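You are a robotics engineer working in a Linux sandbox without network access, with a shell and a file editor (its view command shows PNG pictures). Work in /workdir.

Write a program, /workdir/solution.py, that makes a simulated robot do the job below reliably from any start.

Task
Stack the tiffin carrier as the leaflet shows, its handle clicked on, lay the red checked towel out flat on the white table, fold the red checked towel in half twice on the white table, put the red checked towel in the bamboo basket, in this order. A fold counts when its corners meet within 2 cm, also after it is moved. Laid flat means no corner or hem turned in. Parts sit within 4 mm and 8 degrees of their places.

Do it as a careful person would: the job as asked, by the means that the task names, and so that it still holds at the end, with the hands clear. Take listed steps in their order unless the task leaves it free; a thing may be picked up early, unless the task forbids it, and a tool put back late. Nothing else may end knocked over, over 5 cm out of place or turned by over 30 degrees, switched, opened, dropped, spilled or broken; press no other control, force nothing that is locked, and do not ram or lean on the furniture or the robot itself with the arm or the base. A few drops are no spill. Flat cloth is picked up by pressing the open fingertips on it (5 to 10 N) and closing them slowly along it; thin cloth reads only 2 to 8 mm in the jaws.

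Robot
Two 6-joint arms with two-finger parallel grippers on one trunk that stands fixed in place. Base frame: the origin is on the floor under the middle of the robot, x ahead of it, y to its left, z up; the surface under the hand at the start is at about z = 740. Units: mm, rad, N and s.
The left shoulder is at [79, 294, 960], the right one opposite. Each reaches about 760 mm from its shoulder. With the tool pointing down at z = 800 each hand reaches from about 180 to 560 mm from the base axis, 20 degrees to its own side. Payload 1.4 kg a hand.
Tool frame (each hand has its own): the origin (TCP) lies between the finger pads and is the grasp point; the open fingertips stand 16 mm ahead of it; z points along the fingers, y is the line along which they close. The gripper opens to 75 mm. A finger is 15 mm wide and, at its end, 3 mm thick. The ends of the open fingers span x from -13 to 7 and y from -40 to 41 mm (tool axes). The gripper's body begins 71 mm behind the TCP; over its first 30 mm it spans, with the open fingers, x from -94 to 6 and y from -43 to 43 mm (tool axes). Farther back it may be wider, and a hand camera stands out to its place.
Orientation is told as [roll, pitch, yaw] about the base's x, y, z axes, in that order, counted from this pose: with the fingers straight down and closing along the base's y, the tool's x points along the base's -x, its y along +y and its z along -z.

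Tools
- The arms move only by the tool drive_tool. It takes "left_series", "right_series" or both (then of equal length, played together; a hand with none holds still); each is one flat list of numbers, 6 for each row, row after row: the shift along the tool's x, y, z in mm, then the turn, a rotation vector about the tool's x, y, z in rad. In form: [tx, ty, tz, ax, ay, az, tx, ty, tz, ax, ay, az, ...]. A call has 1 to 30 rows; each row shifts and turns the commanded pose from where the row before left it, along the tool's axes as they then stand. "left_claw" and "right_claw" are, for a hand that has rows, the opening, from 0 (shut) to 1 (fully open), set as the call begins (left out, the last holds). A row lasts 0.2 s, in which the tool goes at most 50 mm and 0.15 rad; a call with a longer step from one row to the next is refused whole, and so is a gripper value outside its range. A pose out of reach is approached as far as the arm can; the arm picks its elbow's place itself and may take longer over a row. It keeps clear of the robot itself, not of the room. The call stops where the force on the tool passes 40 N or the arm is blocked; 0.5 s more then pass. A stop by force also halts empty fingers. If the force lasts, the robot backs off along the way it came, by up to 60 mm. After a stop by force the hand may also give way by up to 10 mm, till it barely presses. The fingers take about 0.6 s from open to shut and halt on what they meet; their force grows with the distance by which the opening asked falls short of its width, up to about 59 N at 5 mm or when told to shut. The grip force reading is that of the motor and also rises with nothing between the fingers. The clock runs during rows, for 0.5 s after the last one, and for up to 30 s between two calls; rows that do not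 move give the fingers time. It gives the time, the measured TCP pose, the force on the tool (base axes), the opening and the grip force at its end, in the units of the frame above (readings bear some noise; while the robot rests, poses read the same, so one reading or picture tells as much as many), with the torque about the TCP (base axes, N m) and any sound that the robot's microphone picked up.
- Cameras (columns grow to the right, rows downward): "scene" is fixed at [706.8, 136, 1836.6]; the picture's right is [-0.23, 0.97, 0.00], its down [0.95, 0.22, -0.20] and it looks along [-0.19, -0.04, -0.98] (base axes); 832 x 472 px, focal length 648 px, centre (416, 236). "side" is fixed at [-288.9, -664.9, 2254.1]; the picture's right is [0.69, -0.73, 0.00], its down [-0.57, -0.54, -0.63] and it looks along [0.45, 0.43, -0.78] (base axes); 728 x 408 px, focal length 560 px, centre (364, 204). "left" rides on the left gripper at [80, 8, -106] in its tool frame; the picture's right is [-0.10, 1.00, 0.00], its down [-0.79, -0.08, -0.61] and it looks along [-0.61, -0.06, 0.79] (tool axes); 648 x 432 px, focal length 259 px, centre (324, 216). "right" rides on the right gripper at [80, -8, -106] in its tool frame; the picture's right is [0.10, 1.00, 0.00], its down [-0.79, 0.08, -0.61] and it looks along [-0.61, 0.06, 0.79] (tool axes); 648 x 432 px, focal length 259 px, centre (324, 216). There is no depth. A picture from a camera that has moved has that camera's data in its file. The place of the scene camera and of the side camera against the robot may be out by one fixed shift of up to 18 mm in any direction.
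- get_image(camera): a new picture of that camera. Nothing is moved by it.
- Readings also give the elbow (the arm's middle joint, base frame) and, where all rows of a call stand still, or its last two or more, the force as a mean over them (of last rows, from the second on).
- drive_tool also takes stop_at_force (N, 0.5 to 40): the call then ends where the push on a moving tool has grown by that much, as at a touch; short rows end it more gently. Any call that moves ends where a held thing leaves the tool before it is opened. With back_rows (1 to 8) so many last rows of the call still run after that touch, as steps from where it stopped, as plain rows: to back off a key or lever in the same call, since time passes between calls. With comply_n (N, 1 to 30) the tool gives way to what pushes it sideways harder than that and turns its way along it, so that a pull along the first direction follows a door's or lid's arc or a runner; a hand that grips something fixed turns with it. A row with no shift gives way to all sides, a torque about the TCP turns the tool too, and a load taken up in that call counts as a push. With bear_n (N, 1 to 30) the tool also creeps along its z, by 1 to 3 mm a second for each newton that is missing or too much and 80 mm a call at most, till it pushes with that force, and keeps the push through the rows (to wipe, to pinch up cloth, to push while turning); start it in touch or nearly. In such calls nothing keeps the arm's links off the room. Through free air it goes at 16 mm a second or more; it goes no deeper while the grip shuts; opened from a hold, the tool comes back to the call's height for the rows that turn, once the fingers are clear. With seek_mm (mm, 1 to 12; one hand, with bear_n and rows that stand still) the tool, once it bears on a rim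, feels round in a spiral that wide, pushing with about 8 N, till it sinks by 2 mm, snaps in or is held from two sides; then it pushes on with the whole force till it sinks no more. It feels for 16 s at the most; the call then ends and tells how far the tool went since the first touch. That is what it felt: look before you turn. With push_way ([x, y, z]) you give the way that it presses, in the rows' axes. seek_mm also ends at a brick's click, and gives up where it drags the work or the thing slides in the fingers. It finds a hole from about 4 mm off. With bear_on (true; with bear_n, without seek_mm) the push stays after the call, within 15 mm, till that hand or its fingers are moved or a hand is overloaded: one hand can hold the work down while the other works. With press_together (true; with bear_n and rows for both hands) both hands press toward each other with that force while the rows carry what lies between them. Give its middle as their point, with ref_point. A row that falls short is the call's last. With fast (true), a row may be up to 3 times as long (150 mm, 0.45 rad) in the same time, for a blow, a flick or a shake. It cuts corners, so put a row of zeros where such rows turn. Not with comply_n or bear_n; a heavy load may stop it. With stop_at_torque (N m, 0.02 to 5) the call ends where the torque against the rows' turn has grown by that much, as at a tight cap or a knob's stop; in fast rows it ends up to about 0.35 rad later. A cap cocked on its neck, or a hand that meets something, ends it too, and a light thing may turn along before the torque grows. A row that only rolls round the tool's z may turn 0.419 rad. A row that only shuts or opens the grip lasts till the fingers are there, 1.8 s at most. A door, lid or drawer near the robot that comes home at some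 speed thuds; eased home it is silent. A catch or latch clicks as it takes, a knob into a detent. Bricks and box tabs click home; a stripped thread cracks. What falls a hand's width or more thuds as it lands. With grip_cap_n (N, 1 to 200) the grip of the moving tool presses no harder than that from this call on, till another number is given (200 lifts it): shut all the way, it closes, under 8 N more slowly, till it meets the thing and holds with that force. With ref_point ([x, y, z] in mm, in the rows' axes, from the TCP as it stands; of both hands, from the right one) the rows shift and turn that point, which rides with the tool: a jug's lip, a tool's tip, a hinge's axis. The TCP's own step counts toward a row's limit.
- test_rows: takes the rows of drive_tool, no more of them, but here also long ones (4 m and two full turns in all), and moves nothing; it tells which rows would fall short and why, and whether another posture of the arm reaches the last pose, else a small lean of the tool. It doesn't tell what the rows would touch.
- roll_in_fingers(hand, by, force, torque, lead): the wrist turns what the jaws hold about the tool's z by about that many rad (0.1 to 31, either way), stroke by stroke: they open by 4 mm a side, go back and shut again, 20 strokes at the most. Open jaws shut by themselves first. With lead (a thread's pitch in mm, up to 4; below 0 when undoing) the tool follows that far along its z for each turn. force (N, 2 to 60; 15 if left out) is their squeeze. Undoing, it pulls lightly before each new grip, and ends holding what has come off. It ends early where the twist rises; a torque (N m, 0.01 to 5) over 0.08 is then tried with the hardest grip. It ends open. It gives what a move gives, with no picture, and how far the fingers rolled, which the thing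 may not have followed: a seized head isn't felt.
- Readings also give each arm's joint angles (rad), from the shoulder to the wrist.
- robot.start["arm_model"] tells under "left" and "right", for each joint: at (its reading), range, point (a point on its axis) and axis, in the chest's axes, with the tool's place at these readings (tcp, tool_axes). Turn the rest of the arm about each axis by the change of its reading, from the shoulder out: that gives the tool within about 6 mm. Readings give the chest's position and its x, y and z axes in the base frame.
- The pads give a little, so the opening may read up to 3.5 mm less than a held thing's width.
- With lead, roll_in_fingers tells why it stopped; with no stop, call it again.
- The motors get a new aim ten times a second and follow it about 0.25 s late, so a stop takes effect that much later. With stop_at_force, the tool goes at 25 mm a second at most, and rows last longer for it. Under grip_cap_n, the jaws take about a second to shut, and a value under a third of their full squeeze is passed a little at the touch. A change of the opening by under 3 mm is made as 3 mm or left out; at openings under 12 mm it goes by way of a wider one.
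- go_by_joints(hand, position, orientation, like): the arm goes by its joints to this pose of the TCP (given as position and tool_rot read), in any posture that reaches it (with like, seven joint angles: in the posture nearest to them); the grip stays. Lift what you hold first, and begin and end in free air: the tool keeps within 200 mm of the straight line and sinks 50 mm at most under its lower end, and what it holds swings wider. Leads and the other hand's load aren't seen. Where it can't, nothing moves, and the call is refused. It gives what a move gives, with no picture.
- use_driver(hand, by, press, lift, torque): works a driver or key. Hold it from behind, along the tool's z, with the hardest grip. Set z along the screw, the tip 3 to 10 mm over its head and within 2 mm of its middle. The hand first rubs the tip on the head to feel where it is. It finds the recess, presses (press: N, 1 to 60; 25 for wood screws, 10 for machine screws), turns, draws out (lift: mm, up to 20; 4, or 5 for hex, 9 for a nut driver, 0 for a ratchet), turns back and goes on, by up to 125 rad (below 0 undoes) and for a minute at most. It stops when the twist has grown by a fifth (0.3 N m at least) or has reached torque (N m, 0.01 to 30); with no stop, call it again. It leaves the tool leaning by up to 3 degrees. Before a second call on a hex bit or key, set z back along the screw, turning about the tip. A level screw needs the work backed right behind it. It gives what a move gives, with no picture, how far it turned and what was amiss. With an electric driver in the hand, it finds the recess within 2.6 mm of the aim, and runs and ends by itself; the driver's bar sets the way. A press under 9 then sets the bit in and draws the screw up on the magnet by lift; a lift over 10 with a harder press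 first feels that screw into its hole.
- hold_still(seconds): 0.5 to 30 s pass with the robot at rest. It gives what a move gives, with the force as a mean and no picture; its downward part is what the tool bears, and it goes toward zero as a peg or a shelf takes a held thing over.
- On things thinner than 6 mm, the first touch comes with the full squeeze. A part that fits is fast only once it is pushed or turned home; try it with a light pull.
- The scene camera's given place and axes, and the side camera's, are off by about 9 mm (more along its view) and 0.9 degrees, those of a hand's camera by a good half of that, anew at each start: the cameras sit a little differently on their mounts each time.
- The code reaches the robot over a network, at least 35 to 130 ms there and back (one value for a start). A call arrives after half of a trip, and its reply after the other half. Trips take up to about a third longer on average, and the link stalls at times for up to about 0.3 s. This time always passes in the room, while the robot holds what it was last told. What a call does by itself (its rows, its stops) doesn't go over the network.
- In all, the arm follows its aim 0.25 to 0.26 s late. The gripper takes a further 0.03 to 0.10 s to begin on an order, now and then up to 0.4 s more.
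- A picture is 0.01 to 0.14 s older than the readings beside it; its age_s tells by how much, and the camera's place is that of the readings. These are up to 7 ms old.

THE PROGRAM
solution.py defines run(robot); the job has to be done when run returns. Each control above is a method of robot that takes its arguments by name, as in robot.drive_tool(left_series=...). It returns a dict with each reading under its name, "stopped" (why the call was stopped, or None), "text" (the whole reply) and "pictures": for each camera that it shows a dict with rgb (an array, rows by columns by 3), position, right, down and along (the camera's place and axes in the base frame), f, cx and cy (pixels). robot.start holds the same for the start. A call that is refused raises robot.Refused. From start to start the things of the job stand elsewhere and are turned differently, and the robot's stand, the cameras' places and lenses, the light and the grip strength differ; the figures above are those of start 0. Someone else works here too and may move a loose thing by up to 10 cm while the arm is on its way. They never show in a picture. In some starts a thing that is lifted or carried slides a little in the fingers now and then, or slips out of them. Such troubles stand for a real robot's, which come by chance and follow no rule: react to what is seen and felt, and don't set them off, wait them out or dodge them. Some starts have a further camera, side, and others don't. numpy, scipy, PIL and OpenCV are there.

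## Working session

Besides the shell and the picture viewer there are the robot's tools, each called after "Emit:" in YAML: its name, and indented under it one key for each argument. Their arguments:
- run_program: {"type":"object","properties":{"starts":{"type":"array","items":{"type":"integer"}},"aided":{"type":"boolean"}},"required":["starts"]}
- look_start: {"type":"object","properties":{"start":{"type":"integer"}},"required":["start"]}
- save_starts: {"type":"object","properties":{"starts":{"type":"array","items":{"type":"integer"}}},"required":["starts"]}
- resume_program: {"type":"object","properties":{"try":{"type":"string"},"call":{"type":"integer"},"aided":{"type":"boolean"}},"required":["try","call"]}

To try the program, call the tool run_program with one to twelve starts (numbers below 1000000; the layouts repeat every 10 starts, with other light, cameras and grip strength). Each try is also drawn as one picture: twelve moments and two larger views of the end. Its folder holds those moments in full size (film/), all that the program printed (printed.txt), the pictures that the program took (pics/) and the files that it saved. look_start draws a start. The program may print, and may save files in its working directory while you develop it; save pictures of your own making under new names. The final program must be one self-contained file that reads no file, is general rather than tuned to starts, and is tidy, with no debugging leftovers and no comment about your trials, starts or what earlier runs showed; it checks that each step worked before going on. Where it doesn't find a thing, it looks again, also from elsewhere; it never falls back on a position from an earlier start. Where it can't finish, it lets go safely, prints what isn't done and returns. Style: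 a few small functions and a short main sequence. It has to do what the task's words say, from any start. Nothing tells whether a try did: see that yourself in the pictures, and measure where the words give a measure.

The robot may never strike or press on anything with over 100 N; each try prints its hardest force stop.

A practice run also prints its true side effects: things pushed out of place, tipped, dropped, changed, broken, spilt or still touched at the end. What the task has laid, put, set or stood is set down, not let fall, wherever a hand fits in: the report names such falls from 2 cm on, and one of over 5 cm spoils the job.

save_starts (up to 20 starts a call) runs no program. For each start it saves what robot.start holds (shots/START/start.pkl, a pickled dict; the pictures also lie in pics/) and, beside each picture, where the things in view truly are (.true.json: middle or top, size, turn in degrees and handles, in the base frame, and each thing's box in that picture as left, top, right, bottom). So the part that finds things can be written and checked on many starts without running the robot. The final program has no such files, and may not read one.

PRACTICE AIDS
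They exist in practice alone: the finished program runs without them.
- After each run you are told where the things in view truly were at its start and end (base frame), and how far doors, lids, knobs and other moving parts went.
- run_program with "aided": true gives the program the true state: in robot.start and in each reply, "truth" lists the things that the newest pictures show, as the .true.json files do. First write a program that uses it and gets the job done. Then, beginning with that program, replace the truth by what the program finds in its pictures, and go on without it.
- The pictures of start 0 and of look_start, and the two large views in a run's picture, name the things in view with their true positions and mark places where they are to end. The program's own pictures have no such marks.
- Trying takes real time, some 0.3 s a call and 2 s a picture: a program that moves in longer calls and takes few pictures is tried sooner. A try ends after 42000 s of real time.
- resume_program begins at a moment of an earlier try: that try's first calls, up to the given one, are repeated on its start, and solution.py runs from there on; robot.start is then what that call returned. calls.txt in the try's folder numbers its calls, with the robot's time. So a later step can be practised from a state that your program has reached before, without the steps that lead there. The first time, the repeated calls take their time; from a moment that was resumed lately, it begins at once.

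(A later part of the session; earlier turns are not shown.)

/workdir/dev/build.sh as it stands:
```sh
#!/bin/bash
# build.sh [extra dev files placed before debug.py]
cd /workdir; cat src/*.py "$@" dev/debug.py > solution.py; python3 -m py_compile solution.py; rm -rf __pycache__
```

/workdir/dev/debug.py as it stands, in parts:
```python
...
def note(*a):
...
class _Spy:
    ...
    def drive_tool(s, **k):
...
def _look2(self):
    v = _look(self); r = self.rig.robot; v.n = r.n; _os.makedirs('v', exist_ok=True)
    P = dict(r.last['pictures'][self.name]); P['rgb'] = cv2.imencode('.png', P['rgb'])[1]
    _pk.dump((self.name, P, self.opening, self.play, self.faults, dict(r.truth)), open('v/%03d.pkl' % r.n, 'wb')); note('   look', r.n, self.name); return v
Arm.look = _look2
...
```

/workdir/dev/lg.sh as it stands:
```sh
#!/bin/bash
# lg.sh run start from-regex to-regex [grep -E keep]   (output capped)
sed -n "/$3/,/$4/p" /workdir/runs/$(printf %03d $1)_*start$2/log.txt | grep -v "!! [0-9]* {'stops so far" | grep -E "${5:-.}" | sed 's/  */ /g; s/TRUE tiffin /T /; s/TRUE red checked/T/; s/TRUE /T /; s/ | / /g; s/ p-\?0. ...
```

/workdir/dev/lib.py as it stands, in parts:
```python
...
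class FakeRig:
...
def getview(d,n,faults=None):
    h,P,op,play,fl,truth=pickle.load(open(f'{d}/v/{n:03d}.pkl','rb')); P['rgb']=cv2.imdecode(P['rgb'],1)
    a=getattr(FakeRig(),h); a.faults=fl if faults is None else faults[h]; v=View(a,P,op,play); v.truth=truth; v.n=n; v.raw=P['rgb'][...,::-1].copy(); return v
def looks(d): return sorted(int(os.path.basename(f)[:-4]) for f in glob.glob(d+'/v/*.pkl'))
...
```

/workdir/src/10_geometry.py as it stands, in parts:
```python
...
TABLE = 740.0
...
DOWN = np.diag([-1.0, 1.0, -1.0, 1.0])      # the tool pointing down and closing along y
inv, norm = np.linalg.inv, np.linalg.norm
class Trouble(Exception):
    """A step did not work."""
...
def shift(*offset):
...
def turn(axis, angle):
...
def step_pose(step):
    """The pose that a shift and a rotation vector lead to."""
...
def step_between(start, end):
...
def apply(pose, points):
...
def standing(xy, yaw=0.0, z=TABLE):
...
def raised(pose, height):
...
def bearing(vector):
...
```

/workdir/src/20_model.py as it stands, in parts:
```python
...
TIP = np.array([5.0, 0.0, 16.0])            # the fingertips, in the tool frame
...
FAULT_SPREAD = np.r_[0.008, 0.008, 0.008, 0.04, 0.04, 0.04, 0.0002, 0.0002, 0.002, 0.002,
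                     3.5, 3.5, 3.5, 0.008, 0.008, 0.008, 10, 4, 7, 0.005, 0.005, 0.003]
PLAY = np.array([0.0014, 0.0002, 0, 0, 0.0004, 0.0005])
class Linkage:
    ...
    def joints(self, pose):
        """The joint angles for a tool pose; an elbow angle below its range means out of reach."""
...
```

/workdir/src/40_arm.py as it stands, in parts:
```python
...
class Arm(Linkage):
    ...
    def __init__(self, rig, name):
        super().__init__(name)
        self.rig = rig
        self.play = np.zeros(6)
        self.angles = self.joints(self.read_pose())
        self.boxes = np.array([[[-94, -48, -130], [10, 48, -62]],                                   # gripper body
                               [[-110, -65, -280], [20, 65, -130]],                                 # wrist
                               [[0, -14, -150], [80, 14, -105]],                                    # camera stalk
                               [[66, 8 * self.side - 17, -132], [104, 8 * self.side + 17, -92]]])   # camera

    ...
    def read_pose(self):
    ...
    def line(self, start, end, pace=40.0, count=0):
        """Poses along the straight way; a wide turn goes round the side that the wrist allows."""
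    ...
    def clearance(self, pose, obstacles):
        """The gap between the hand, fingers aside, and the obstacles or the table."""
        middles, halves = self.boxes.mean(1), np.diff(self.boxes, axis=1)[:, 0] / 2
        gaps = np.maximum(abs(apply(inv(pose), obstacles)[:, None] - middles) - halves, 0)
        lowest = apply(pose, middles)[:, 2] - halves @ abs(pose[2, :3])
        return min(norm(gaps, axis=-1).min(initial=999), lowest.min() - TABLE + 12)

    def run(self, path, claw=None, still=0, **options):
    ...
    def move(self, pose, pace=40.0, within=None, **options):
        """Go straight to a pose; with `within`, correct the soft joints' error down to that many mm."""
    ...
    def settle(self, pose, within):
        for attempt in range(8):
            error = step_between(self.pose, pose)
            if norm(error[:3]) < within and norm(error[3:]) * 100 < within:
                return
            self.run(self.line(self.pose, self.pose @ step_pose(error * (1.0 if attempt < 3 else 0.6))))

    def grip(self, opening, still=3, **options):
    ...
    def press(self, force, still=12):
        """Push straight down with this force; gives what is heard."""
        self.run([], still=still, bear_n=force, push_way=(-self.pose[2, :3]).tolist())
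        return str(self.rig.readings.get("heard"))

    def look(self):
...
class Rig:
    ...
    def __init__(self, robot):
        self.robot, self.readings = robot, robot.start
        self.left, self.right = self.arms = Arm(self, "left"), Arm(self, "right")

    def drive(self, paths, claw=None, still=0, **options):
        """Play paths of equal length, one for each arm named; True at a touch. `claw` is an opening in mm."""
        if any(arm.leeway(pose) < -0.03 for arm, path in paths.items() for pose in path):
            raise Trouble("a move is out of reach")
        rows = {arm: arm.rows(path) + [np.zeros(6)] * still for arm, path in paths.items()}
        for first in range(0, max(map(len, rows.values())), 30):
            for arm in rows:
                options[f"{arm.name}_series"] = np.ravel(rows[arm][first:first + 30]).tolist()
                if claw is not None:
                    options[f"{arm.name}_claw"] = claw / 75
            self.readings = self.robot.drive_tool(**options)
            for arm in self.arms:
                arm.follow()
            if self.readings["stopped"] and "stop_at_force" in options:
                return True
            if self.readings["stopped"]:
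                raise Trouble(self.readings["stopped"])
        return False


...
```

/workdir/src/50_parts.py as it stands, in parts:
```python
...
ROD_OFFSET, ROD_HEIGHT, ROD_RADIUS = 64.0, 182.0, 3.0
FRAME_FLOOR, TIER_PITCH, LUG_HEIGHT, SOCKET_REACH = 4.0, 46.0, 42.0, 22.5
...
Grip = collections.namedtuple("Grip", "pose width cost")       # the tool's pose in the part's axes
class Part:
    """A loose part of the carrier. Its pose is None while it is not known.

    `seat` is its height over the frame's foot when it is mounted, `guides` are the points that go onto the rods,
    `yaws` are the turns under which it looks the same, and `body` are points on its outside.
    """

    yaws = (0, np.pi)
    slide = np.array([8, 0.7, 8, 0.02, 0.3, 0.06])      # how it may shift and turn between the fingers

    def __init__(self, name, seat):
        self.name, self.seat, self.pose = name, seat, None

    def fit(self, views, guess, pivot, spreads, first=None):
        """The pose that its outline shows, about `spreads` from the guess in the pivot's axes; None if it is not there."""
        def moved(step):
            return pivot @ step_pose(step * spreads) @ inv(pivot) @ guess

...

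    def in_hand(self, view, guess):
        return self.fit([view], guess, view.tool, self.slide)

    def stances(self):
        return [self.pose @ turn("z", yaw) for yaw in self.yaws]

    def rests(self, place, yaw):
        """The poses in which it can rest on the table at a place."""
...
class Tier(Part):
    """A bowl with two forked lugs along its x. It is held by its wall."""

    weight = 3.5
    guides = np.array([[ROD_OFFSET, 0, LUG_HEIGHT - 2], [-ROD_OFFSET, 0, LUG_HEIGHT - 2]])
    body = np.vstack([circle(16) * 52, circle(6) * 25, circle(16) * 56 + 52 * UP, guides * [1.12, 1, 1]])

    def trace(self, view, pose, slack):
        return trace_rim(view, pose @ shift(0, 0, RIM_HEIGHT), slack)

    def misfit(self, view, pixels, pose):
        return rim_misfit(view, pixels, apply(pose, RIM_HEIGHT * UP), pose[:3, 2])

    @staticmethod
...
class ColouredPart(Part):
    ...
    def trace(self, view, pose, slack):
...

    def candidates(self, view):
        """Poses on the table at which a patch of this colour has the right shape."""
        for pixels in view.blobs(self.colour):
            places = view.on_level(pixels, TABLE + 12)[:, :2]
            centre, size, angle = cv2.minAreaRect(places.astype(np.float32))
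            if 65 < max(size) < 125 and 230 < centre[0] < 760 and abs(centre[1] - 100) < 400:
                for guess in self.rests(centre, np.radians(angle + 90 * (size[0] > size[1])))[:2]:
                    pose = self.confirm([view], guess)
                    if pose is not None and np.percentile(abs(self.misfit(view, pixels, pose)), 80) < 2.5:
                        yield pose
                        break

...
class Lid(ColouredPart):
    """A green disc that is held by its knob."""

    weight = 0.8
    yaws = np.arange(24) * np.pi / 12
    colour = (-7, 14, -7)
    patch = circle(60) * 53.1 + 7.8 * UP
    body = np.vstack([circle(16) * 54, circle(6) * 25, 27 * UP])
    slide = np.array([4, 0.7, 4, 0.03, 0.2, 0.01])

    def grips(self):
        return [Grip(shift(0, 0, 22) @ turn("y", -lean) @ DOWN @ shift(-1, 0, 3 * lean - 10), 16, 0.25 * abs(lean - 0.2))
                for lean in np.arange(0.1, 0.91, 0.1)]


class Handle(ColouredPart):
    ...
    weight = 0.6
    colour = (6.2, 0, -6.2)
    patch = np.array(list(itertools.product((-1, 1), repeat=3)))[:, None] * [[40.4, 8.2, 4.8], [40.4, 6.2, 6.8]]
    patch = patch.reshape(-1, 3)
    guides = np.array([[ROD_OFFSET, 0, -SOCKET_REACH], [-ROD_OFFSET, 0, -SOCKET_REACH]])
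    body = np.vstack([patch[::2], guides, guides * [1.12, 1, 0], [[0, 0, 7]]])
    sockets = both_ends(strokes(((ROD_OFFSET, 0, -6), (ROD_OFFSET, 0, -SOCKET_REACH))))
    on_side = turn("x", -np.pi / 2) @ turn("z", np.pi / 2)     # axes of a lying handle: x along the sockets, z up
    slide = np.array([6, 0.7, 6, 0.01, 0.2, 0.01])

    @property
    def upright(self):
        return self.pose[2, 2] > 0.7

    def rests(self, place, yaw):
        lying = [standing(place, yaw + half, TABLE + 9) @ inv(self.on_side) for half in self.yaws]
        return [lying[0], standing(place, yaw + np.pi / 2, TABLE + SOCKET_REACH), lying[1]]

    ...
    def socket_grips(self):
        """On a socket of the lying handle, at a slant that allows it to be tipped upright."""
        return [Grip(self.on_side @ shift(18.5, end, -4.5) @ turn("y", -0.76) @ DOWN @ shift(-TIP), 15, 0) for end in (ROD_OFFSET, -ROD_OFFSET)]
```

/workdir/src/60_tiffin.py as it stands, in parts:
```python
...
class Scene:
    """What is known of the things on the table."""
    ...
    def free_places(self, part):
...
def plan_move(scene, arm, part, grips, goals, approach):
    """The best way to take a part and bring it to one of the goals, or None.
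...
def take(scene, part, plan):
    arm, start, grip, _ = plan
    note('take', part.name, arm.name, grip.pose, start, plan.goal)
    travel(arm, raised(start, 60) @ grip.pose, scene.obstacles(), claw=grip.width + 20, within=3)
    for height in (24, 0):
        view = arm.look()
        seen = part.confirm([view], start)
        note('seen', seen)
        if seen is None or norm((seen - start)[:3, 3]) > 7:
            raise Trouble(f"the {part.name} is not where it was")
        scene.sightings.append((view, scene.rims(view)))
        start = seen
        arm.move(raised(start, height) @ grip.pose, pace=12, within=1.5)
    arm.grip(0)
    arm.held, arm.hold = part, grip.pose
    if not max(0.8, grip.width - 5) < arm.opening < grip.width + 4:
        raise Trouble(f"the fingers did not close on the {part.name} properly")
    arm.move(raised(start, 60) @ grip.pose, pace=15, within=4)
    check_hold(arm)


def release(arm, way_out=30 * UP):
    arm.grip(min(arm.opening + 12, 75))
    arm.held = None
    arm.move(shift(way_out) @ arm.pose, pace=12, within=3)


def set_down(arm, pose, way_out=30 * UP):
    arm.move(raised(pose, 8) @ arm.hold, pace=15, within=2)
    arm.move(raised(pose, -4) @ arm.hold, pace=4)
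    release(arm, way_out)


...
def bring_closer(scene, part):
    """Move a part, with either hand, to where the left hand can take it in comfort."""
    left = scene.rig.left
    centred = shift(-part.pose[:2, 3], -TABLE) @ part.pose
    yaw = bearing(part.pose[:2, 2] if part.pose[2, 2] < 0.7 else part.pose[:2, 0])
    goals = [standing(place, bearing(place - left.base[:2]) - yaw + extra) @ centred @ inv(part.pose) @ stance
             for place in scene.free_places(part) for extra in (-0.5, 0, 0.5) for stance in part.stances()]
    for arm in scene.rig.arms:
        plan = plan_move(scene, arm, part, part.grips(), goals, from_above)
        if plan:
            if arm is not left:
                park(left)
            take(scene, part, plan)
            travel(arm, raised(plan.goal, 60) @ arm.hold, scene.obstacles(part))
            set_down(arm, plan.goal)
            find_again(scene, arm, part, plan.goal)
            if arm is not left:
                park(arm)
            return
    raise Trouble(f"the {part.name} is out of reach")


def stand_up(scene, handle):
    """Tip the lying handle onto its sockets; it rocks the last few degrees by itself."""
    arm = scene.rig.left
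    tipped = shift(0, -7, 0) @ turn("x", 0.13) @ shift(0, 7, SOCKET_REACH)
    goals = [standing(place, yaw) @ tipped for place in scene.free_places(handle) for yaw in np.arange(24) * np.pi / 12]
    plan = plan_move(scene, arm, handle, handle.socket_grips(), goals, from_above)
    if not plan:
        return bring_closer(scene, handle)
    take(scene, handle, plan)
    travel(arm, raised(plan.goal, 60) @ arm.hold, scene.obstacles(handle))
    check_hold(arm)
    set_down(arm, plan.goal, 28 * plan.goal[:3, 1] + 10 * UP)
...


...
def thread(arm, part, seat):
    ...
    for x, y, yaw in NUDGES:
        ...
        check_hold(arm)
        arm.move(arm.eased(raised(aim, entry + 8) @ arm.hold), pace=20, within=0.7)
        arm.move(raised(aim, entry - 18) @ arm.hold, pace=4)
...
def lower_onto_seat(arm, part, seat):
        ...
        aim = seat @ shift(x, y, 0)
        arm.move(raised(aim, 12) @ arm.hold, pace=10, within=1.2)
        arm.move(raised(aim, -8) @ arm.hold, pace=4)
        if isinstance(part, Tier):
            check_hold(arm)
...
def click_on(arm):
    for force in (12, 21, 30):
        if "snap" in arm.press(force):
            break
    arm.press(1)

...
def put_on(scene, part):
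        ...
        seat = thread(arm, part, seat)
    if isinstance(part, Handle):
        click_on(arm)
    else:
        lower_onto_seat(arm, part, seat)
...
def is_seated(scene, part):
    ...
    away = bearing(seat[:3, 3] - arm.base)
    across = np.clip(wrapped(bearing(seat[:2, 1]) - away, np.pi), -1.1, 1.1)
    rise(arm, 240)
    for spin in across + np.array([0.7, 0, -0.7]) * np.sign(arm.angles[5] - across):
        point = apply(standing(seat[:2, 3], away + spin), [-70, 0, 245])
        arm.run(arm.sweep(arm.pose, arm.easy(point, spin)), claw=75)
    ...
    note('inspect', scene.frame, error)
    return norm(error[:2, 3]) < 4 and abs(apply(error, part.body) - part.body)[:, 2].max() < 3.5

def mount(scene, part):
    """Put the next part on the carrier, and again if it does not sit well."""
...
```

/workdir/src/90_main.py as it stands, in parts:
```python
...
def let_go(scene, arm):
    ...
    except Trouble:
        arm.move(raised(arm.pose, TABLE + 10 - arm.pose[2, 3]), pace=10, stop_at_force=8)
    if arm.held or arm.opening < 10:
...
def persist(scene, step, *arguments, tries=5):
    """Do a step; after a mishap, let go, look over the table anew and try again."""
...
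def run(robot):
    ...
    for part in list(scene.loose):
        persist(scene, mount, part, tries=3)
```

```bash
cd /workdir && python3 - <<'E'
def sub(p,*pairs):
    s=open(p).read()
    for a,b in zip(pairs[::2],pairs[1::2]):
        assert s.count(a)==1,(p,a,s.count(a)); s=s.replace(a,b)
    open(p,'w').write(s)
open('dev/ed.py','w').write('''def sub(p,*pairs):
    p='/workdir/'+p; s=open(p).read()
    for a,b in zip(pairs[::2],pairs[1::2]):
        assert s.count(a)==1,(p,a,s.count(a)); s=s.replace(a,b)
    open(p,'w').write(s)
def cut(p,a,b,new):
    p='/workdir/'+p; s=open(p).read(); i=s.index(a); j=s.index(b,i+1) if b else len(s); open(p,'w').write(s[:i]+new+s[j:])
''')
sub('src/20_model.py',"3.5, 3.5, 3.5, 0.008","4, 3.5, 8, 0.008")
sub('src/40_arm.py',
'''        self.angles = self.joints(self.read_pose())
        self.boxes = np.array([[[-94, -48, -130], [10, 48, -62]],                                   # gripper body
''','''        self.angles = self.joints(self.read_pose())
        self.mount[:3, 3] = apply(inv(self.read_pose()), rig.readings["pictures"][name]["position"])
        self.boxes = np.array([[[-40, -34, -62], [10, 34, -28]],                                    # roots of the fingers
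                               [[-94, -48, -130], [10, 48, -62]],                                   # gripper body
''',
'''            self.run(self.line(self.pose, self.pose @ step_pose(error * (1.0 if attempt < 3 else 0.6))))
''','''            if attempt > 4 and norm(error[:3]) > 5:
                raise Trouble(f"the {self.name} hand is blocked")
            self.run(self.line(self.pose, self.pose @ step_pose(error * (0.9 if attempt < 2 else 0.6))))
''',
'''        """Push straight down with this force; gives what is heard."""
''','''        """Push straight down with this force."""
''','''        return str(self.rig.readings.get("heard"))
''','',
'self.robot, self.readings = robot, robot.start','self.robot, self.readings, self.heard = robot, robot.start, ""',
'''            self.readings = self.robot.drive_tool(**options)
''','''            self.readings = self.robot.drive_tool(**options)
            self.heard += str(self.readings.get("heard", ""))
''',"fingers aside","fingertips aside")
sub('src/50_parts.py',
'''    slide = np.array([4, 0.7, 4, 0.03, 0.2, 0.01])
''','''
    def in_hand(self, view, guess):
        pose = self.fit([view], guess, view.tool, np.array([1.5, 0.5, 1.5, 0.02, 0.1, 0.01]))
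        return super().in_hand(view, guess) if pose is None else pose
''','''    slide = np.array([6, 0.7, 6, 0.01, 0.2, 0.01])
''','',
'''    slide = np.array([8, 0.7, 8, 0.02, 0.3, 0.06])      # how it may shift and turn between the fingers
''','',
'''    def in_hand(self, view, guess):
        return self.fit([view], guess, view.tool, self.slide)

''','',
'''    weight = 3.5
''','''    weight = 3.5
    slide = np.array([8, 0.7, 8, 0.02, 0.3, 0.06])      # how it may shift and turn between the fingers
''',
'''    def candidates(self, view):''','''    def in_hand(self, view, guess):
        return guess if len(self.trace(view, guess, 6.0)) >= 30 else None

    def candidates(self, view):''',
'''        return [Grip(self.on_side @ shift(18.5, end, -4.5) @ turn("y", -0.76) @ DOWN @ shift(-TIP), 15, 0) for end in (ROD_OFFSET, -ROD_OFFSET)]''',
'''        return [Grip(self.on_side @ shift(17.5, end, -4.5) @ slant @ DOWN @ shift(-TIP), 15, cost) for end in (ROD_OFFSET, -ROD_OFFSET)
                for slant, cost in ((turn("y", -0.83), 0), (turn("y", -0.69) @ turn("z", np.pi), 0.1))]''')
sub('src/60_tiffin.py',
'''        start = seen
''','''        part.pose = start = seen
''',
'''    arm.held, arm.hold = part, grip.pose
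''','''    arm.held, arm.hold = part, grip.pose @ step_pose(step_between(start @ grip.pose, arm.pose) * [1, 0, 1, 0, 1, 0])
''',
'''    arm.move(raised(pose, -4) @ arm.hold, pace=4)''','''    arm.move(raised(pose, -6) @ arm.hold, pace=4)''',
'''turn("x", 0.13)''','''turn("x", 0.05)''',
'''    arm.grip(min(arm.opening + 12, 75))''','''    arm.grip(min(arm.opening + 10, 75))''',
'''entry + 8) @''','''entry + 6) @''',
'''        arm.move(raised(aim, 12) @ arm.hold, pace=10, within=1.2)
        arm.move(raised(aim, -8) @ arm.hold, pace=4)
''','''        arm.move(raised(aim, 14) @ arm.hold, pace=10, within=2)
        arm.move(raised(aim, 5) @ arm.hold, pace=4, within=1)
        arm.move(raised(aim, -6) @ arm.hold, pace=4)
''',
'''    for force in (12, 21, 30):
        if "snap" in arm.press(force):
            break
    arm.press(1)''','''    for force in (10, 20, 30):
        arm.press(force)
        if "snap" in arm.rig.heard:
            break
    arm.press(1)''',
"across + np.array([0.7, 0, -0.7])","across + np.array([0.9, 0, -0.9])","-1.1, 1.1)","-0.9, 0.9)","[-70, 0, 245]","[-15, 0, 250]",
'''    return norm(error[:2, 3]) < 4 and abs(apply(error, part.body) - part.body)[:, 2].max() < 3.5''',
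'''    if isinstance(part, Handle):
        return "snap" in scene.rig.heard and norm(error[:3, 3]) < 7
    return norm(error[:2, 3]) < 3.5 and abs(apply(error, part.body) - part.body)[:, 2].max() < 3.5''')
sub('src/90_main.py','''        arm.move(raised(arm.pose, TABLE + 10 - arm.pose[2, 3]), pace=10, stop_at_force=8)''',
'''        lowest = apply(arm.pose @ inv(arm.hold), part.body)[:, 2].min()
        arm.move(raised(arm.pose, TABLE - lowest), pace=10, stop_at_force=16)''')
E
cd dev; sed -i 's/0.13) @ shift(0, 7/0.05) @ shift(0, 7/' t13.py; python3 t13.py | sed 's/ 0s//g; s/array//g' | cut -c1-150; cat > t21.py <<'E'
from lib import *
sc=Scene(FakeRig()); sc.frame=standing((390,280),np.pi/2); sc.edge=standing((320,0))
for p in sc.loose[:4]: p.pose=raised(sc.frame,p.seat)
sc.mounted,sc.loose=sc.loose[:4],sc.loose[4:]; h=sc.loose[0]
tipped = shift(0, -7, 0) @ turn("x", 0.05) @ shift(0, 7, SOCKET_REACH)
for place in ((420,60),(570,100),(650,60),(560,-30),(600,260),(500,180)):
    o=''
    for yaw in np.arange(16)*np.pi/8:
        h.pose=h.rests(place,yaw)[0]
        goals = [standing(p, y) @ tipped for p in sc.free_places(h) for y in np.arange(24) * np.pi / 12]
        pl=plan_move(sc,sc.rig.left,h,h.socket_grips(),goals,from_above); o+='.' if not pl else 'ab'[pl.grip.cost>0]
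    print(place,o)
E
python3 t21.py
```

```text
0 ric 0.15 ren 0.15 gre 0.3 lid 0.9 stand (([424.,  18.]), ([-1. ,  1. ,  1.6,  0.7,  0.7, -1.3])) han 0.0 
1 ric 0.15 ren 0.15 gre 0.45 lid 0.8 stand (([421.,  58.]), ([-1. ,  0.9,  1.8,  0.6,  0.7, -1.3])) han 0.0 
2 ric 0.15 ren 0.22 gre 0.45 lid 0.8 stand (([419.,  20.]), ([-1. ,  1. ,  1.6,  0.7,  0.7, -1.3])) han 0.0 
3 ric 0.15 ren 0.15 gre 0.15 lid 0.8 stand (([437.,  59.]), ([-0.9,  0.9,  1.8,  0.6,  0.7, -1.4])) han 0.0 
4 ric 0.15 ren 0.22 gre 0.3 lid 0.5 stand (([423.,  60.]), ([-1. ,  0.9,  1.8,  0.6,  0.7, -1.3])) han 0.0 
5 ric 0.15 ren 0.3 gre 0.45 lid 0.7 stand (([408.,  96.]), ([-0.9,  0.8,  2. ,  0.4,  0.7, -1.4])) han 0.0 
6 ric 0.15 ren 0.15 gre 0.15 lid 0.2 stand (([432.,  67.]), ([-0.9,  0.9,  1.9,  0.5,  0.7, -1.4])) han 0.0 
7 ric 0.15 ren 0.22 gre 0.22 lid 0.7 stand (([418.,  12.]), ([-1. ,  1. ,  1.6,  0.8,  0.7, -1.3])) han 0.2 
8 ric 0.15 ren 0.22 gre 0.15 lid 0.6 stand (([415., 100.]), ([-0.9,  0.8,  2. ,  0.4,  0.7, -1.4])) han 0.0 
9 ric 0.15 ren 0.15 gre 0.45 lid 0.9 stand (([425.,  22.]), ([-1. ,  1. ,  1.6,  0.7,  0.7, -1.3])) han 0.0 
(420, 60) aaab.......aaaaa
(570, 100) aaaa.......a.aaa
(650, 60) aaa.........aaaa
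(560, -30) aaa........aaaaa
(600, 260) .aaaa.......a.aa
(500, 180) aaaab.......a...
```

```bash
cd /workdir/dev && python3 - <<'E'
from ed import *
sub('src/50_parts.py','''        return [Grip(self.on_side @ shift(17.5, end, -4.5) @ slant @ DOWN @ shift(-TIP), 15, cost) for end in (ROD_OFFSET, -ROD_OFFSET)
                for slant, cost in ((turn("y", -0.83), 0), (turn("y", -0.69) @ turn("z", np.pi), 0.1))]''',
'''        return [Grip(self.on_side @ shift(17.5, end, -4.5) @ turn("y", -0.83) @ DOWN @ shift(-TIP), 15, 0) for end in (ROD_OFFSET, -ROD_OFFSET)]''')
sub('src/60_tiffin.py','bearing(part.pose[:2, 2] if','bearing(-part.pose[:2, 2] if','for extra in (-0.5, 0, 0.5)','for extra in (-1, 0, 1)')
sub('src/90_main.py','''        persist(scene, mount, part, tries=3)
''','''        persist(scene, mount, part, tries=3)
    keep_state(scene)  # DEBUG
''')
open('debug.py','a').write('''def keep_state(scene):
    note('STATE', scene.rig.robot.n)
    _pk.dump(dict(faults=[a.faults for a in scene.rig.arms], mounts=[a.mount for a in scene.rig.arms], frame=scene.frame, edge=scene.edge, n=scene.rig.robot.n, truth=scene.rig.robot.truth, pos=scene.rig.readings['left_position']), open('state.pkl', 'wb'))
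''')
sub('dev/debug.py',"self.play, self.faults, dict(r.truth))","self.play, self.faults, dict(r.truth, mount=self.mount))")
sub('dev/lib.py',"a=getattr(FakeRig(),h); a.faults","a=getattr(FakeRig(),h); a.mount=truth.pop('mount',a.mount); a.faults")
E
cd ..; dev/build.sh
```

```text
(no output)
```

Emit:
run_program:
  starts: [20,21,22,13,24,25,16,27,28,29]
  aided: true

```text
start 20: the program ran to its end; ended at 362 s after 316 calls; force stops 0; side effects: none; picture: runs/011_start20/film.png
truly, at the start (base frame, mm): tiffin frame middle [387.0, 261.0, 831.0], turned 100.0 degrees; rice tier middle [437.0, -59.0, 766.0], turned -166.0 degrees; rendang tier middle [420.0, 98.0, 766.0], turned 180.0 degrees; green bean tier middle [529.0, 249.0, 766.0], turned -93.0 degrees; tiffin lid middle [610.0, -94.0, 753.0], turned -92.0 degrees; tiffin handle middle [571.0, 60.0, 749.0], turned -96.0 degrees; red checked towel middle [499.0, -306.0, 760.0], its own corners [[603.0, -285.0, 746.0], [523.0, -346.0, 741.0], [386.0, -354.0, 741.0], [516.0, -252.0, 784.0]], 20% lying open; white table top [737.0, 240.0, 740.0], turned -90.0 degrees; towel basket top [535.0, 496.0, 744.0], turned -93.0 degrees; bamboo basket middle [535.0, 496.0, 757.0], turned -93.0 degrees
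truly, at the end (base frame, mm): tiffin frame middle [387.0, 261.0, 831.0], turned 100.0 degrees; rice tier middle [386.0, 261.0, 770.0], turned 99.0 degrees; rendang tier middle [386.0, 260.0, 816.0], turned -80.0 degrees; green bean tier middle [386.0, 261.0, 862.0], turned -80.0 degrees; tiffin lid middle [388.0, 259.0, 895.0], turned -35.0 degrees; tiffin handle middle [387.0, 261.0, 923.0], turned 100.0 degrees; red checked towel middle [499.0, -306.0, 760.0], its own corners [[603.0, -285.0, 746.0], [523.0, -346.0, 741.0], [386.0, -354.0, 741.0], [516.0, -252.0, 784.0]], 20% lying open; white table top [737.0, 240.0, 740.0], turned -90.0 degrees; towel basket top [535.0, 496.0, 744.0], turned -93.0 degrees; bamboo basket middle [535.0, 496.0, 757.0], turned -93.0 degrees

start 21: the program ran to its end; ended at 334 s after 298 calls; force stops 0; side effects: none; picture: runs/011_start21/film.png
truly, at the start (base frame, mm): tiffin frame middle [420.0, 300.0, 831.0], turned -90.0 degrees; rice tier middle [429.0, -43.0, 766.0], turned -1.0 degrees; rendang tier middle [434.0, 124.0, 766.0], turned 140.0 degrees; green bean tier middle [560.0, 300.0, 766.0], turned -90.0 degrees; tiffin lid middle [602.0, -73.0, 753.0], turned -126.0 degrees; tiffin handle middle [563.0, 105.0, 749.0], turned -87.0 degrees; red checked towel middle [536.0, -263.0, 761.0], its own corners [[626.0, -209.0, 749.0], [569.0, -285.0, 741.0], [440.0, -346.0, 741.0], [552.0, -217.0, 772.0]], 20% lying open; white table top [737.0, 290.0, 740.0], turned -90.0 degrees; towel basket top [497.0, 543.0, 744.0], turned -96.0 degrees; bamboo basket middle [497.0, 543.0, 757.0], turned -96.0 degrees
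truly, at the end (base frame, mm): tiffin frame middle [420.0, 301.0, 831.0], turned -91.0 degrees; rice tier middle [421.0, 302.0, 770.0], turned -92.0 degrees; rendang tier middle [420.0, 302.0, 816.0], turned -91.0 degrees; green bean tier middle [420.0, 302.0, 862.0], turned -91.0 degrees; tiffin lid middle [420.0, 303.0, 895.0], turned -121.0 degrees; tiffin handle middle [420.0, 301.0, 923.0], turned 89.0 degrees; red checked towel middle [536.0, -263.0, 761.0], its own corners [[626.0, -209.0, 749.0], [569.0, -285.0, 741.0], [440.0, -346.0, 741.0], [552.0, -217.0, 772.0]], 20% lying open; white table top [737.0, 290.0, 740.0], turned -90.0 degrees; towel basket top [497.0, 543.0, 744.0], turned -96.0 degrees; bamboo basket middle [497.0, 543.0, 757.0], turned -96.0 degrees

start 22: the program ran to its end; ended at 293 s after 260 calls; force stops 0; side effects: none; picture: runs/011_start22/film.png
truly, at the start (base frame, mm): tiffin frame middle [428.0, 251.0, 831.0], turned -90.0 degrees; rice tier middle [435.0, -61.0, 766.0], turned -174.0 degrees; rendang tier middle [440.0, 104.0, 766.0], turned 178.0 degrees; green bean tier middle [560.0, 250.0, 766.0], turned -90.0 degrees; tiffin lid middle [587.0, -80.0, 753.0], turned -93.0 degrees; tiffin handle middle [580.0, 66.0, 749.0], turned -93.0 degrees; red checked towel middle [528.0, -257.0, 761.0], its own corners [[620.0, -216.0, 749.0], [563.0, -285.0, 741.0], [431.0, -335.0, 741.0], [567.0, -179.0, 741.0]], 20% lying open; white table top [737.0, 240.0, 740.0], turned -90.0 degrees; towel basket top [486.0, 472.0, 744.0], turned -81.0 degrees; bamboo basket middle [486.0, 472.0, 757.0], turned -81.0 degrees
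truly, at the end (base frame, mm): tiffin frame middle [428.0, 251.0, 831.0], turned -91.0 degrees; rice tier middle [427.0, 252.0, 770.0], turned 89.0 degrees; rendang tier middle [427.0, 252.0, 816.0], turned -91.0 degrees; green bean tier middle [428.0, 253.0, 862.0], turned -90.0 degrees; tiffin lid middle [430.0, 253.0, 895.0], turned -88.0 degrees; tiffin handle middle [428.0, 251.0, 923.0], turned -90.0 degrees; red checked towel middle [528.0, -257.0, 761.0], its own corners [[620.0, -216.0, 749.0], [563.0, -285.0, 741.0], [431.0, -335.0, 741.0], [567.0, -179.0, 741.0]], 20% lying open; white table top [737.0, 240.0, 740.0], turned -90.0 degrees; towel basket top [486.0, 472.0, 744.0], turned -81.0 degrees; bamboo basket middle [486.0, 472.0, 757.0], turned -81.0 degrees; leaflet middle [804.0, 200.0, 873.0], turned -81.0 degrees

start 13: the program ran to its end; ended at 661 s after 546 calls; force stops 0; side effects: none; picture: runs/011_start13/film.png
truly, at the start (base frame, mm): tiffin frame middle [406.0, 300.0, 831.0], turned -87.0 degrees; rice tier middle [465.0, -51.0, 766.0], turned -87.0 degrees; rendang tier middle [434.0, 122.0, 766.0], turned 172.0 degrees; green bean tier middle [560.0, 300.0, 766.0], turned -90.0 degrees; tiffin lid middle [612.0, -50.0, 753.0], turned -156.0 degrees; tiffin handle middle [560.0, 119.0, 749.0], turned -102.0 degrees; red checked towel middle [473.0, -262.0, 759.0], its own corners [[576.0, -227.0, 747.0], [503.0, -283.0, 741.0], [353.0, -303.0, 741.0], [509.0, -189.0, 752.0]], 23% lying open; white table top [737.0, 290.0, 740.0], turned -90.0 degrees; towel basket top [479.0, 548.0, 744.0], turned -77.0 degrees; bamboo basket middle [479.0, 548.0, 757.0], turned -77.0 degrees
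truly, at the end (base frame, mm): tiffin frame middle [407.0, 301.0, 831.0], turned -86.0 degrees; rice tier middle [408.0, 301.0, 770.0], turned 94.0 degrees; rendang tier middle [408.0, 301.0, 816.0], turned -86.0 degrees; green bean tier middle [408.0, 301.0, 862.0], turned 94.0 degrees; tiffin lid middle [413.0, 302.0, 898.0], turned 15.0 degrees; tiffin handle middle [407.0, 301.0, 923.0], turned 94.0 degrees; red checked towel middle [473.0, -262.0, 759.0], its own corners [[576.0, -227.0, 747.0], [503.0, -283.0, 741.0], [353.0, -303.0, 741.0], [509.0, -189.0, 752.0]], 23% lying open; white table top [737.0, 290.0, 740.0], turned -90.0 degrees; towel basket top [479.0, 548.0, 744.0], turned -77.0 degrees; bamboo basket middle [479.0, 548.0, 757.0], turned -77.0 degrees; leaflet middle [794.0, 265.0, 873.0], turned -85.0 degrees

start 24: the program ran to its end; ended at 523 s after 411 calls; force stops 0; side effects: none; picture: runs/011_start24/film.png
truly, at the start (base frame, mm): tiffin frame middle [370.0, 300.0, 831.0], turned -90.0 degrees; rice tier middle [385.0, -10.0, 766.0], turned 180.0 degrees; rendang tier middle [397.0, 132.0, 766.0], turned 3.0 degrees; green bean tier middle [536.0, 322.0, 766.0], turned 177.0 degrees; tiffin lid middle [546.0, -29.0, 753.0], turned 178.0 degrees; tiffin handle middle [515.0, 167.0, 749.0], turned -86.0 degrees; red checked towel middle [442.0, -256.0, 762.0], its own corners [[532.0, -211.0, 754.0], [478.0, -286.0, 741.0], [331.0, -328.0, 741.0], [457.0, -193.0, 746.0]], 20% lying open; white table top [687.0, 290.0, 740.0], turned -90.0 degrees; towel basket top [441.0, 542.0, 744.0], turned -107.0 degrees; bamboo basket middle [441.0, 542.0, 757.0], turned -107.0 degrees
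truly, at the end (base frame, mm): tiffin frame middle [368.0, 301.0, 831.0], turned -88.0 degrees; rice tier middle [368.0, 301.0, 770.0], turned 92.0 degrees; rendang tier middle [367.0, 300.0, 816.0], turned 92.0 degrees; green bean tier middle [368.0, 299.0, 862.0], turned 93.0 degrees; tiffin lid middle [368.0, 302.0, 895.0], turned 166.0 degrees; tiffin handle middle [403.0, 54.0, 749.0], turned 177.0 degrees; red checked towel middle [442.0, -256.0, 762.0], its own corners [[532.0, -211.0, 754.0], [478.0, -286.0, 741.0], [331.0, -328.0, 741.0], [457.0, -193.0, 746.0]], 20% lying open; white table top [687.0, 290.0, 740.0], turned -90.0 degrees; towel basket top [441.0, 542.0, 744.0], turned -107.0 degrees; leaflet middle [808.0, 268.0, 873.0], turned -90.0 degrees
cene, handle, plan)
    ~~~~^^^^^^^^^^^^^^^^^^^^^
  File "solution.py", line 1038, in take
    raise Trouble(f"the {part.name} is not where it was")
<run_path>.Trouble: the handle is not where it was

start 25: the program ran to its end; ended at 318 s after 250 calls; force stops 0; side effects: none; picture: runs/011_start25/film.png
truly, at the start (base frame, mm): tiffin frame middle [416.0, 352.0, 831.0], turned -90.0 degrees; rice tier middle [466.0, 29.0, 766.0], turned 1.0 degrees; rendang tier middle [439.0, 195.0, 766.0], turned 175.0 degrees; green bean tier middle [569.0, 353.0, 766.0], turned -97.0 degrees; tiffin lid middle [642.0, 22.0, 753.0], turned 119.0 degrees; tiffin handle middle [580.0, 185.0, 749.0], turned -99.0 degrees; red checked towel middle [466.0, -245.0, 760.0], its own corners [[522.0, -164.0, 751.0], [500.0, -269.0, 741.0], [382.0, -347.0, 741.0], [472.0, -179.0, 741.0]], 20% lying open; white table top [737.0, 340.0, 740.0], turned -90.0 degrees; towel basket top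 [479.0, 593.0, 744.0], turned -92.0 degrees; bamboo basket middle [479.0, 593.0, 757.0], turned -92.0 degrees
truly, at the end (base frame, mm): tiffin frame middle [440.0, 397.0, 831.0], turned -88.0 degrees; rice tier middle [441.0, 397.0, 770.0], turned 92.0 degrees; rendang tier middle [441.0, 398.0, 816.0], turned -88.0 degrees; green bean tier middle [441.0, 398.0, 862.0], turned -88.0 degrees; tiffin lid middle [642.0, 22.0, 753.0], turned 119.0 degrees; tiffin handle middle [580.0, 185.0, 749.0], turned -99.0 degrees; red checked towel middle [466.0, -245.0, 760.0], its own corners [[522.0, -164.0, 751.0], [500.0, -269.0, 741.0], [382.0, -347.0, 741.0], [472.0, -179.0, 741.0]], 20% lying open; white table top [737.0, 340.0, 740.0], turned -90.0 degrees; towel basket top [479.0, 593.0, 744.0], turned -92.0 degrees; leaflet middle [872.0, 295.0, 873.0], turned -78.0 degrees; banana leaf bundle middle [1055.0, -110.0, 904.0], turned -91.0 degrees
 take(scene, part, plan)
    ~~~~^^^^^^^^^^^^^^^^^^^
  File "solution.py", line 1038, in take
    raise Trouble(f"the {part.name} is not where it was")
<run_path>.Trouble: the lid is not where it was

start 16: the program ran to its end; ended at 129 s after 81 calls; force stops 0; side effects: none; picture: runs/011_start16/film.png
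truly, at the start (base frame, mm): tiffin frame middle [326.0, 352.0, 831.0], turned -95.0 degrees; rice tier middle [339.0, 7.0, 766.0], turned -149.0 degrees; rendang tier middle [348.0, 190.0, 766.0], turned -176.0 degrees; green bean tier middle [486.0, 340.0, 766.0], turned 1.0 degrees; tiffin lid middle [500.0, 25.0, 753.0], turned -90.0 degrees; tiffin handle middle [475.0, 195.0, 749.0], turned -85.0 degrees; red checked towel middle [387.0, -244.0, 758.0], its own corners [[505.0, -234.0, 748.0], [433.0, -285.0, 741.0], [258.0, -280.0, 741.0], [367.0, -119.0, 741.0]], 27% lying open; white table top [637.0, 340.0, 740.0], turned -90.0 degrees; towel basket top [391.0, 596.0, 744.0], turned -109.0 degrees
truly, at the end (base frame, mm): tiffin frame middle [326.0, 352.0, 831.0], turned -95.0 degrees; rice tier middle [324.0, 14.0, 766.0], turned 75.0 degrees; rendang tier middle [348.0, 190.0, 766.0], turned -176.0 degrees; green bean tier middle [486.0, 340.0, 766.0], turned 1.0 degrees; tiffin lid middle [500.0, 25.0, 753.0], turned -90.0 degrees; tiffin handle middle [475.0, 195.0, 749.0], turned -85.0 degrees; red checked towel middle [387.0, -244.0, 758.0], its own corners [[505.0, -234.0, 748.0], [433.0, -285.0, 741.0], [258.0, -280.0, 741.0], [367.0, -119.0, 741.0]], 27% lying open; white table top [637.0, 340.0, 740.0], turned -90.0 degrees; towel basket top [391.0, 596.0, 744.0], turned -109.0 degrees
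name in view.tiers]
                                                                                                                  ^^^^^^^^^^
AttributeError: 'View' object has no attribute 'tiers'

start 27: the program ran to its end; ended at 351 s after 286 calls; force stops 0; side effects: none; picture: runs/011_start27/film.png
truly, at the start (base frame, mm): tiffin frame middle [398.0, 264.0, 831.0], turned 178.0 degrees; rice tier middle [411.0, -41.0, 766.0], turned -170.0 degrees; rendang tier middle [420.0, 107.0, 766.0], turned -171.0 degrees; green bean tier middle [573.0, 303.0, 766.0], turned -81.0 degrees; tiffin lid middle [587.0, -45.0, 753.0], turned -84.0 degrees; tiffin handle middle [572.0, 103.0, 749.0], turned -108.0 degrees; red checked towel middle [567.0, -236.0, 762.0], its own corners [[655.0, -186.0, 747.0], [591.0, -258.0, 741.0], [456.0, -296.0, 741.0], [591.0, -181.0, 769.0]], 20% lying open; white table top [737.0, 290.0, 740.0], turned -90.0 degrees; towel basket top [452.0, 534.0, 744.0], turned -92.0 degrees; bamboo basket middle [452.0, 534.0, 757.0], turned -92.0 degrees
truly, at the end (base frame, mm): tiffin frame middle [398.0, 264.0, 831.0], turned 178.0 degrees; rice tier middle [397.0, 263.0, 770.0], turned 177.0 degrees; rendang tier middle [399.0, 262.0, 816.0], turned 178.0 degrees; green bean tier middle [398.0, 262.0, 862.0], turned -2.0 degrees; tiffin lid middle [400.0, 263.0, 895.0], turned -55.0 degrees; tiffin handle middle [398.0, 264.0, 923.0], turned 178.0 degrees; red checked towel middle [567.0, -236.0, 762.0], its own corners [[655.0, -186.0, 747.0], [591.0, -258.0, 741.0], [456.0, -296.0, 741.0], [591.0, -181.0, 769.0]], 20% lying open; white table top [737.0, 290.0, 740.0], turned -90.0 degrees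; towel basket top [452.0, 534.0, 744.0], turned -92.0 degrees; bamboo basket middle [452.0, 534.0, 757.0], turned -92.0 degrees; leaflet middle [809.0, 247.0, 873.0], turned -102.0 degrees

start 28: the program ran to its end; ended at 323 s after 250 calls; force stops 0; side effects: none; picture: runs/011_start28/film.png
truly, at the start (base frame, mm): tiffin frame middle [420.0, 350.0, 831.0], turned -90.0 degrees; rice tier middle [401.0, 11.0, 766.0], turned 113.0 degrees; rendang tier middle [413.0, 201.0, 766.0], turned 175.0 degrees; green bean tier middle [589.0, 351.0, 766.0], turned -97.0 degrees; tiffin lid middle [613.0, -6.0, 753.0], turned 4.0 degrees; tiffin handle middle [576.0, 161.0, 749.0], turned -82.0 degrees; red checked towel middle [498.0, -240.0, 765.0], its own corners [[575.0, -178.0, 751.0], [527.0, -248.0, 741.0], [424.0, -337.0, 741.0], [532.0, -185.0, 766.0]], 18% lying open; white table top [737.0, 340.0, 740.0], turned -90.0 degrees; towel basket top [479.0, 602.0, 744.0], turned -76.0 degrees; bamboo basket middle [479.0, 602.0, 757.0], turned -76.0 degrees
truly, at the end (base frame, mm): tiffin frame middle [419.0, 350.0, 831.0], turned -90.0 degrees; rice tier middle [419.0, 349.0, 770.0], turned -91.0 degrees; rendang tier middle [420.0, 350.0, 816.0], turned -90.0 degrees; green bean tier middle [418.0, 349.0, 862.0], turned 90.0 degrees; tiffin lid middle [613.0, -6.0, 753.0], turned 4.0 degrees; tiffin handle middle [576.0, 161.0, 749.0], turned -82.0 degrees; red checked towel middle [498.0, -240.0, 765.0], its own corners [[575.0, -178.0, 751.0], [527.0, -248.0, 741.0], [424.0, -337.0, 741.0], [532.0, -185.0, 766.0]], 18% lying open; white table top [737.0, 340.0, 740.0], turned -90.0 degrees; towel basket top [479.0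, 602.0, 744.0], turned -76.0 degrees; leaflet middle [855.0, 293.0, 873.0], turned -92.0 degrees
 take(scene, part, plan)
    ~~~~^^^^^^^^^^^^^^^^^^^
  File "solution.py", line 1038, in take
    raise Trouble(f"the {part.name} is not where it was")
<run_path>.Trouble: the lid is not where it was

start 29: the program ran to its end; ended at 297 s after 255 calls; force stops 0; side effects: none; picture: runs/011_start29/film.png
truly, at the start (base frame, mm): tiffin frame middle [420.0, 250.0, 831.0], turned -90.0 degrees; rice tier middle [441.0, -83.0, 766.0], turned 21.0 degrees; rendang tier middle [404.0, 87.0, 766.0], turned 93.0 degrees; green bean tier middle [560.0, 250.0, 766.0], turned -90.0 degrees; tiffin lid middle [610.0, -94.0, 753.0], turned -95.0 degrees; tiffin handle middle [571.0, 71.0, 749.0], turned -92.0 degrees; red checked towel middle [569.0, -303.0, 762.0], its own corners [[670.0, -248.0, 750.0], [600.0, -325.0, 741.0], [478.0, -380.0, 741.0], [575.0, -252.0, 776.0]], 21% lying open; white table top [737.0, 240.0, 740.0], turned -90.0 degrees; towel basket top [465.0, 463.0, 744.0], turned -88.0 degrees; bamboo basket middle [465.0, 463.0, 757.0], turned -88.0 degrees
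truly, at the end (base frame, mm): tiffin frame middle [419.0, 250.0, 831.0], turned -90.0 degrees; rice tier middle [419.0, 250.0, 770.0], turned -90.0 degrees; rendang tier middle [418.0, 249.0, 816.0], turned -91.0 degrees; green bean tier middle [418.0, 251.0, 862.0], turned -90.0 degrees; tiffin lid middle [420.0, 251.0, 895.0], turned -82.0 degrees; tiffin handle middle [419.0, 250.0, 923.0], turned -90.0 degrees; red checked towel middle [569.0, -303.0, 762.0], its own corners [[670.0, -248.0, 750.0], [600.0, -325.0, 741.0], [478.0, -380.0, 741.0], [575.0, -252.0, 776.0]], 21% lying open; white table top [737.0, 240.0, 740.0], turned -90.0 degrees; towel basket top [465.0, 463.0, 744.0], turned -88.0 degrees; bamboo basket middle [465.0, 463.0, 757.0], turned -88.0 degrees
```

```bash
cd /workdir; for s in 13 24 25 28 16; do echo == $s; W=75 CAP=9000 dev/lg.sh 11 $s . real '^(TROUBLE|take|depths|found)|!!' | sed 's/ left <.*//; s/depths //' | tr '\n' ';' | head -c 1100; echo; done; dev/lg.sh 11 25 'take lid' TROUBLE '^(take|seen)|look'; dev/lg.sh 11 28 'take lid' TROUBLE '^(take|seen)|look'; dev/lg.sh 11 13 'take lid' 'take handle' '^(held|inspect|seat|take|TROU)|tiffin lid' | awk '/T lid/{l=$0;next}{if(l&&/seat|insp|held/)print l;l="";print}' | cut -c1-90| head -40
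```

```text
== 13
take rice tier;[18.2,17.6];take rendang tier;[17.0,16.6];take green bean tier;[18.0,17.8];take lid;TROUBLE the lid is not where it was;take lid;take handle;TROUBLE the handle is not where it was;take handle;found again <440.4 64.1 762.5 y-47.9>;take handle;[3.8,2.2];[6.5,4.5];[11.3,11.8];take handle;[13.3,12.6];take handle;[3.1,3.2];[4.8,5.8];[11.3,10.5];take handle;[13.9,13.7];TROUBLE the handle does not sit in its place;take handle;[11.4,11.3]; !! 535 {'heard': 'snap'};
== 24
take rice tier;[13.3,13.2];take rendang tier;[17.0,16.7];take green bean tier;[11.8,-0.3];[16.0,16.3];take lid; !! 185 {'stopped': 'stopped in row 1 (left hand): the held thing left the ;TROUBLE stopped in row 1 (left hand): the held thing left the tool; the com;take lid;take handle;TROUBLE the handle is not where it was;take handle;found again <444.5 81.5 749.0 y128.2 p0.0 r90.0>;take handle;found again <395.6 59.7 749.0 y176.8 p0.0 r90.0>;take handle;TROUBLE the handle is not where it was;take handle;TROUBLE the handle is not where it was;
== 25
take rice tier;[13.6,13.5];take rendang tier;[13.7,13.8];take green bean tier;[13.7,14.2];take lid;TROUBLE the lid is not where it was;take lid;TROUBLE the lid is not where it was;take lid;TROUBLE the lid is not where it was;
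== 28
take rice tier;[14.1,13.9];take rendang tier;[12.6,12.7];take green bean tier;[15.6,15.9];take lid;TROUBLE the lid is not where it was;take lid;TROUBLE the lid is not where it was;take lid;TROUBLE the lid is not where it was;
== 16
take rice tier;TROUBLE the rice tier is not where it was;take rice tier;
take lid left <-4.3 0.0 28.7 y0.0 p-40.1 r0.0> <625.9 17.8 y-31.7> <425.9 392.7 882.0 y-28.1>
 look 166
seen <626.6 16.5 y-32.2>
 look 171
seen None
take lid left <-4.3 0.0 28.7 y0.0 p-40.1 r0.0> <625.9 17.8 y-30.7> <426.9 393.3 882.0 y-28.0>
 look 208
seen None
take lid left <-4.3 0.0 28.7 y0.0 p-40.1 r0.0> <625.4 18.7 y-20.2> <427.1 393.4 882.0 y-28.7>
 look 244
seen <626.3 17.8 y-19.7>
 look 249
seen None
take lid left <-3.8 0.0 29.3 y0.0 p-34.4 r0.0> <604.0 -9.6 y-23.7> <413.0 348.7 882.0 y-45.3>
 look 174
seen <613.3 -11.4 y-23.4>
take lid left <-3.8 0.0 29.3 y0.0 p-34.4 r0.0> <603.4 -8.2 y-27.6> <413.1 348.7 882.0 y-45.3>
 look 212
seen <612.4 -8.9 y-26.9>
take lid left <-3.8 0.0 29.3 y0.0 p-34.4 r0.0> <603.3 -8.9 y-27.3> <412.8 348.5 882.0 y-45.5>
 look 249
seen <612.4 -9.2 y-28.4>
take lid left <-4.8 0.0 28.0 y0.0 p-45.8 r0.0> <631.6 -51.5 y-38.7> <426.4 298.6 882.0 y-2
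TROUBLE the lid is not where it was
inspect <426.5 297.8 y-87.1> <0.0 0.8 -0.3 y-0.3 p-0.2 r0.5>
take lid left <-4.8 0.0 28.0 y0.0 p-45.8 r0.0> <630.4 -51.4 y-27.1> <426.5 297.8 882.0 y-2
 T lid ([612,-48,811],-156,0)
held <-5.4 0.1 30.6 y0.2 p-46.3 r-0.5>
 T lid ([350,200,949],-157,0)
held <-5.9 0.1 31.0 y0.1 p-46.5 r-0.1>
 T lid ([409,301,896],-157,0)
seat <2.8 1.9 -0.4 y0.5 p-0.7 r0.2>
 T lid ([409,301,895],-157,0)
inspect <429.6 299.9 y-90.4> <0.0 -0.4 -0.2 y2.3 p0.3 r-0.5>
take handle left <64.0 10.0 -9.1 y90.0 p42.4 r0.0> <573.3 118.4 749.0 y-102.0 p0.0 r90.0> 
```

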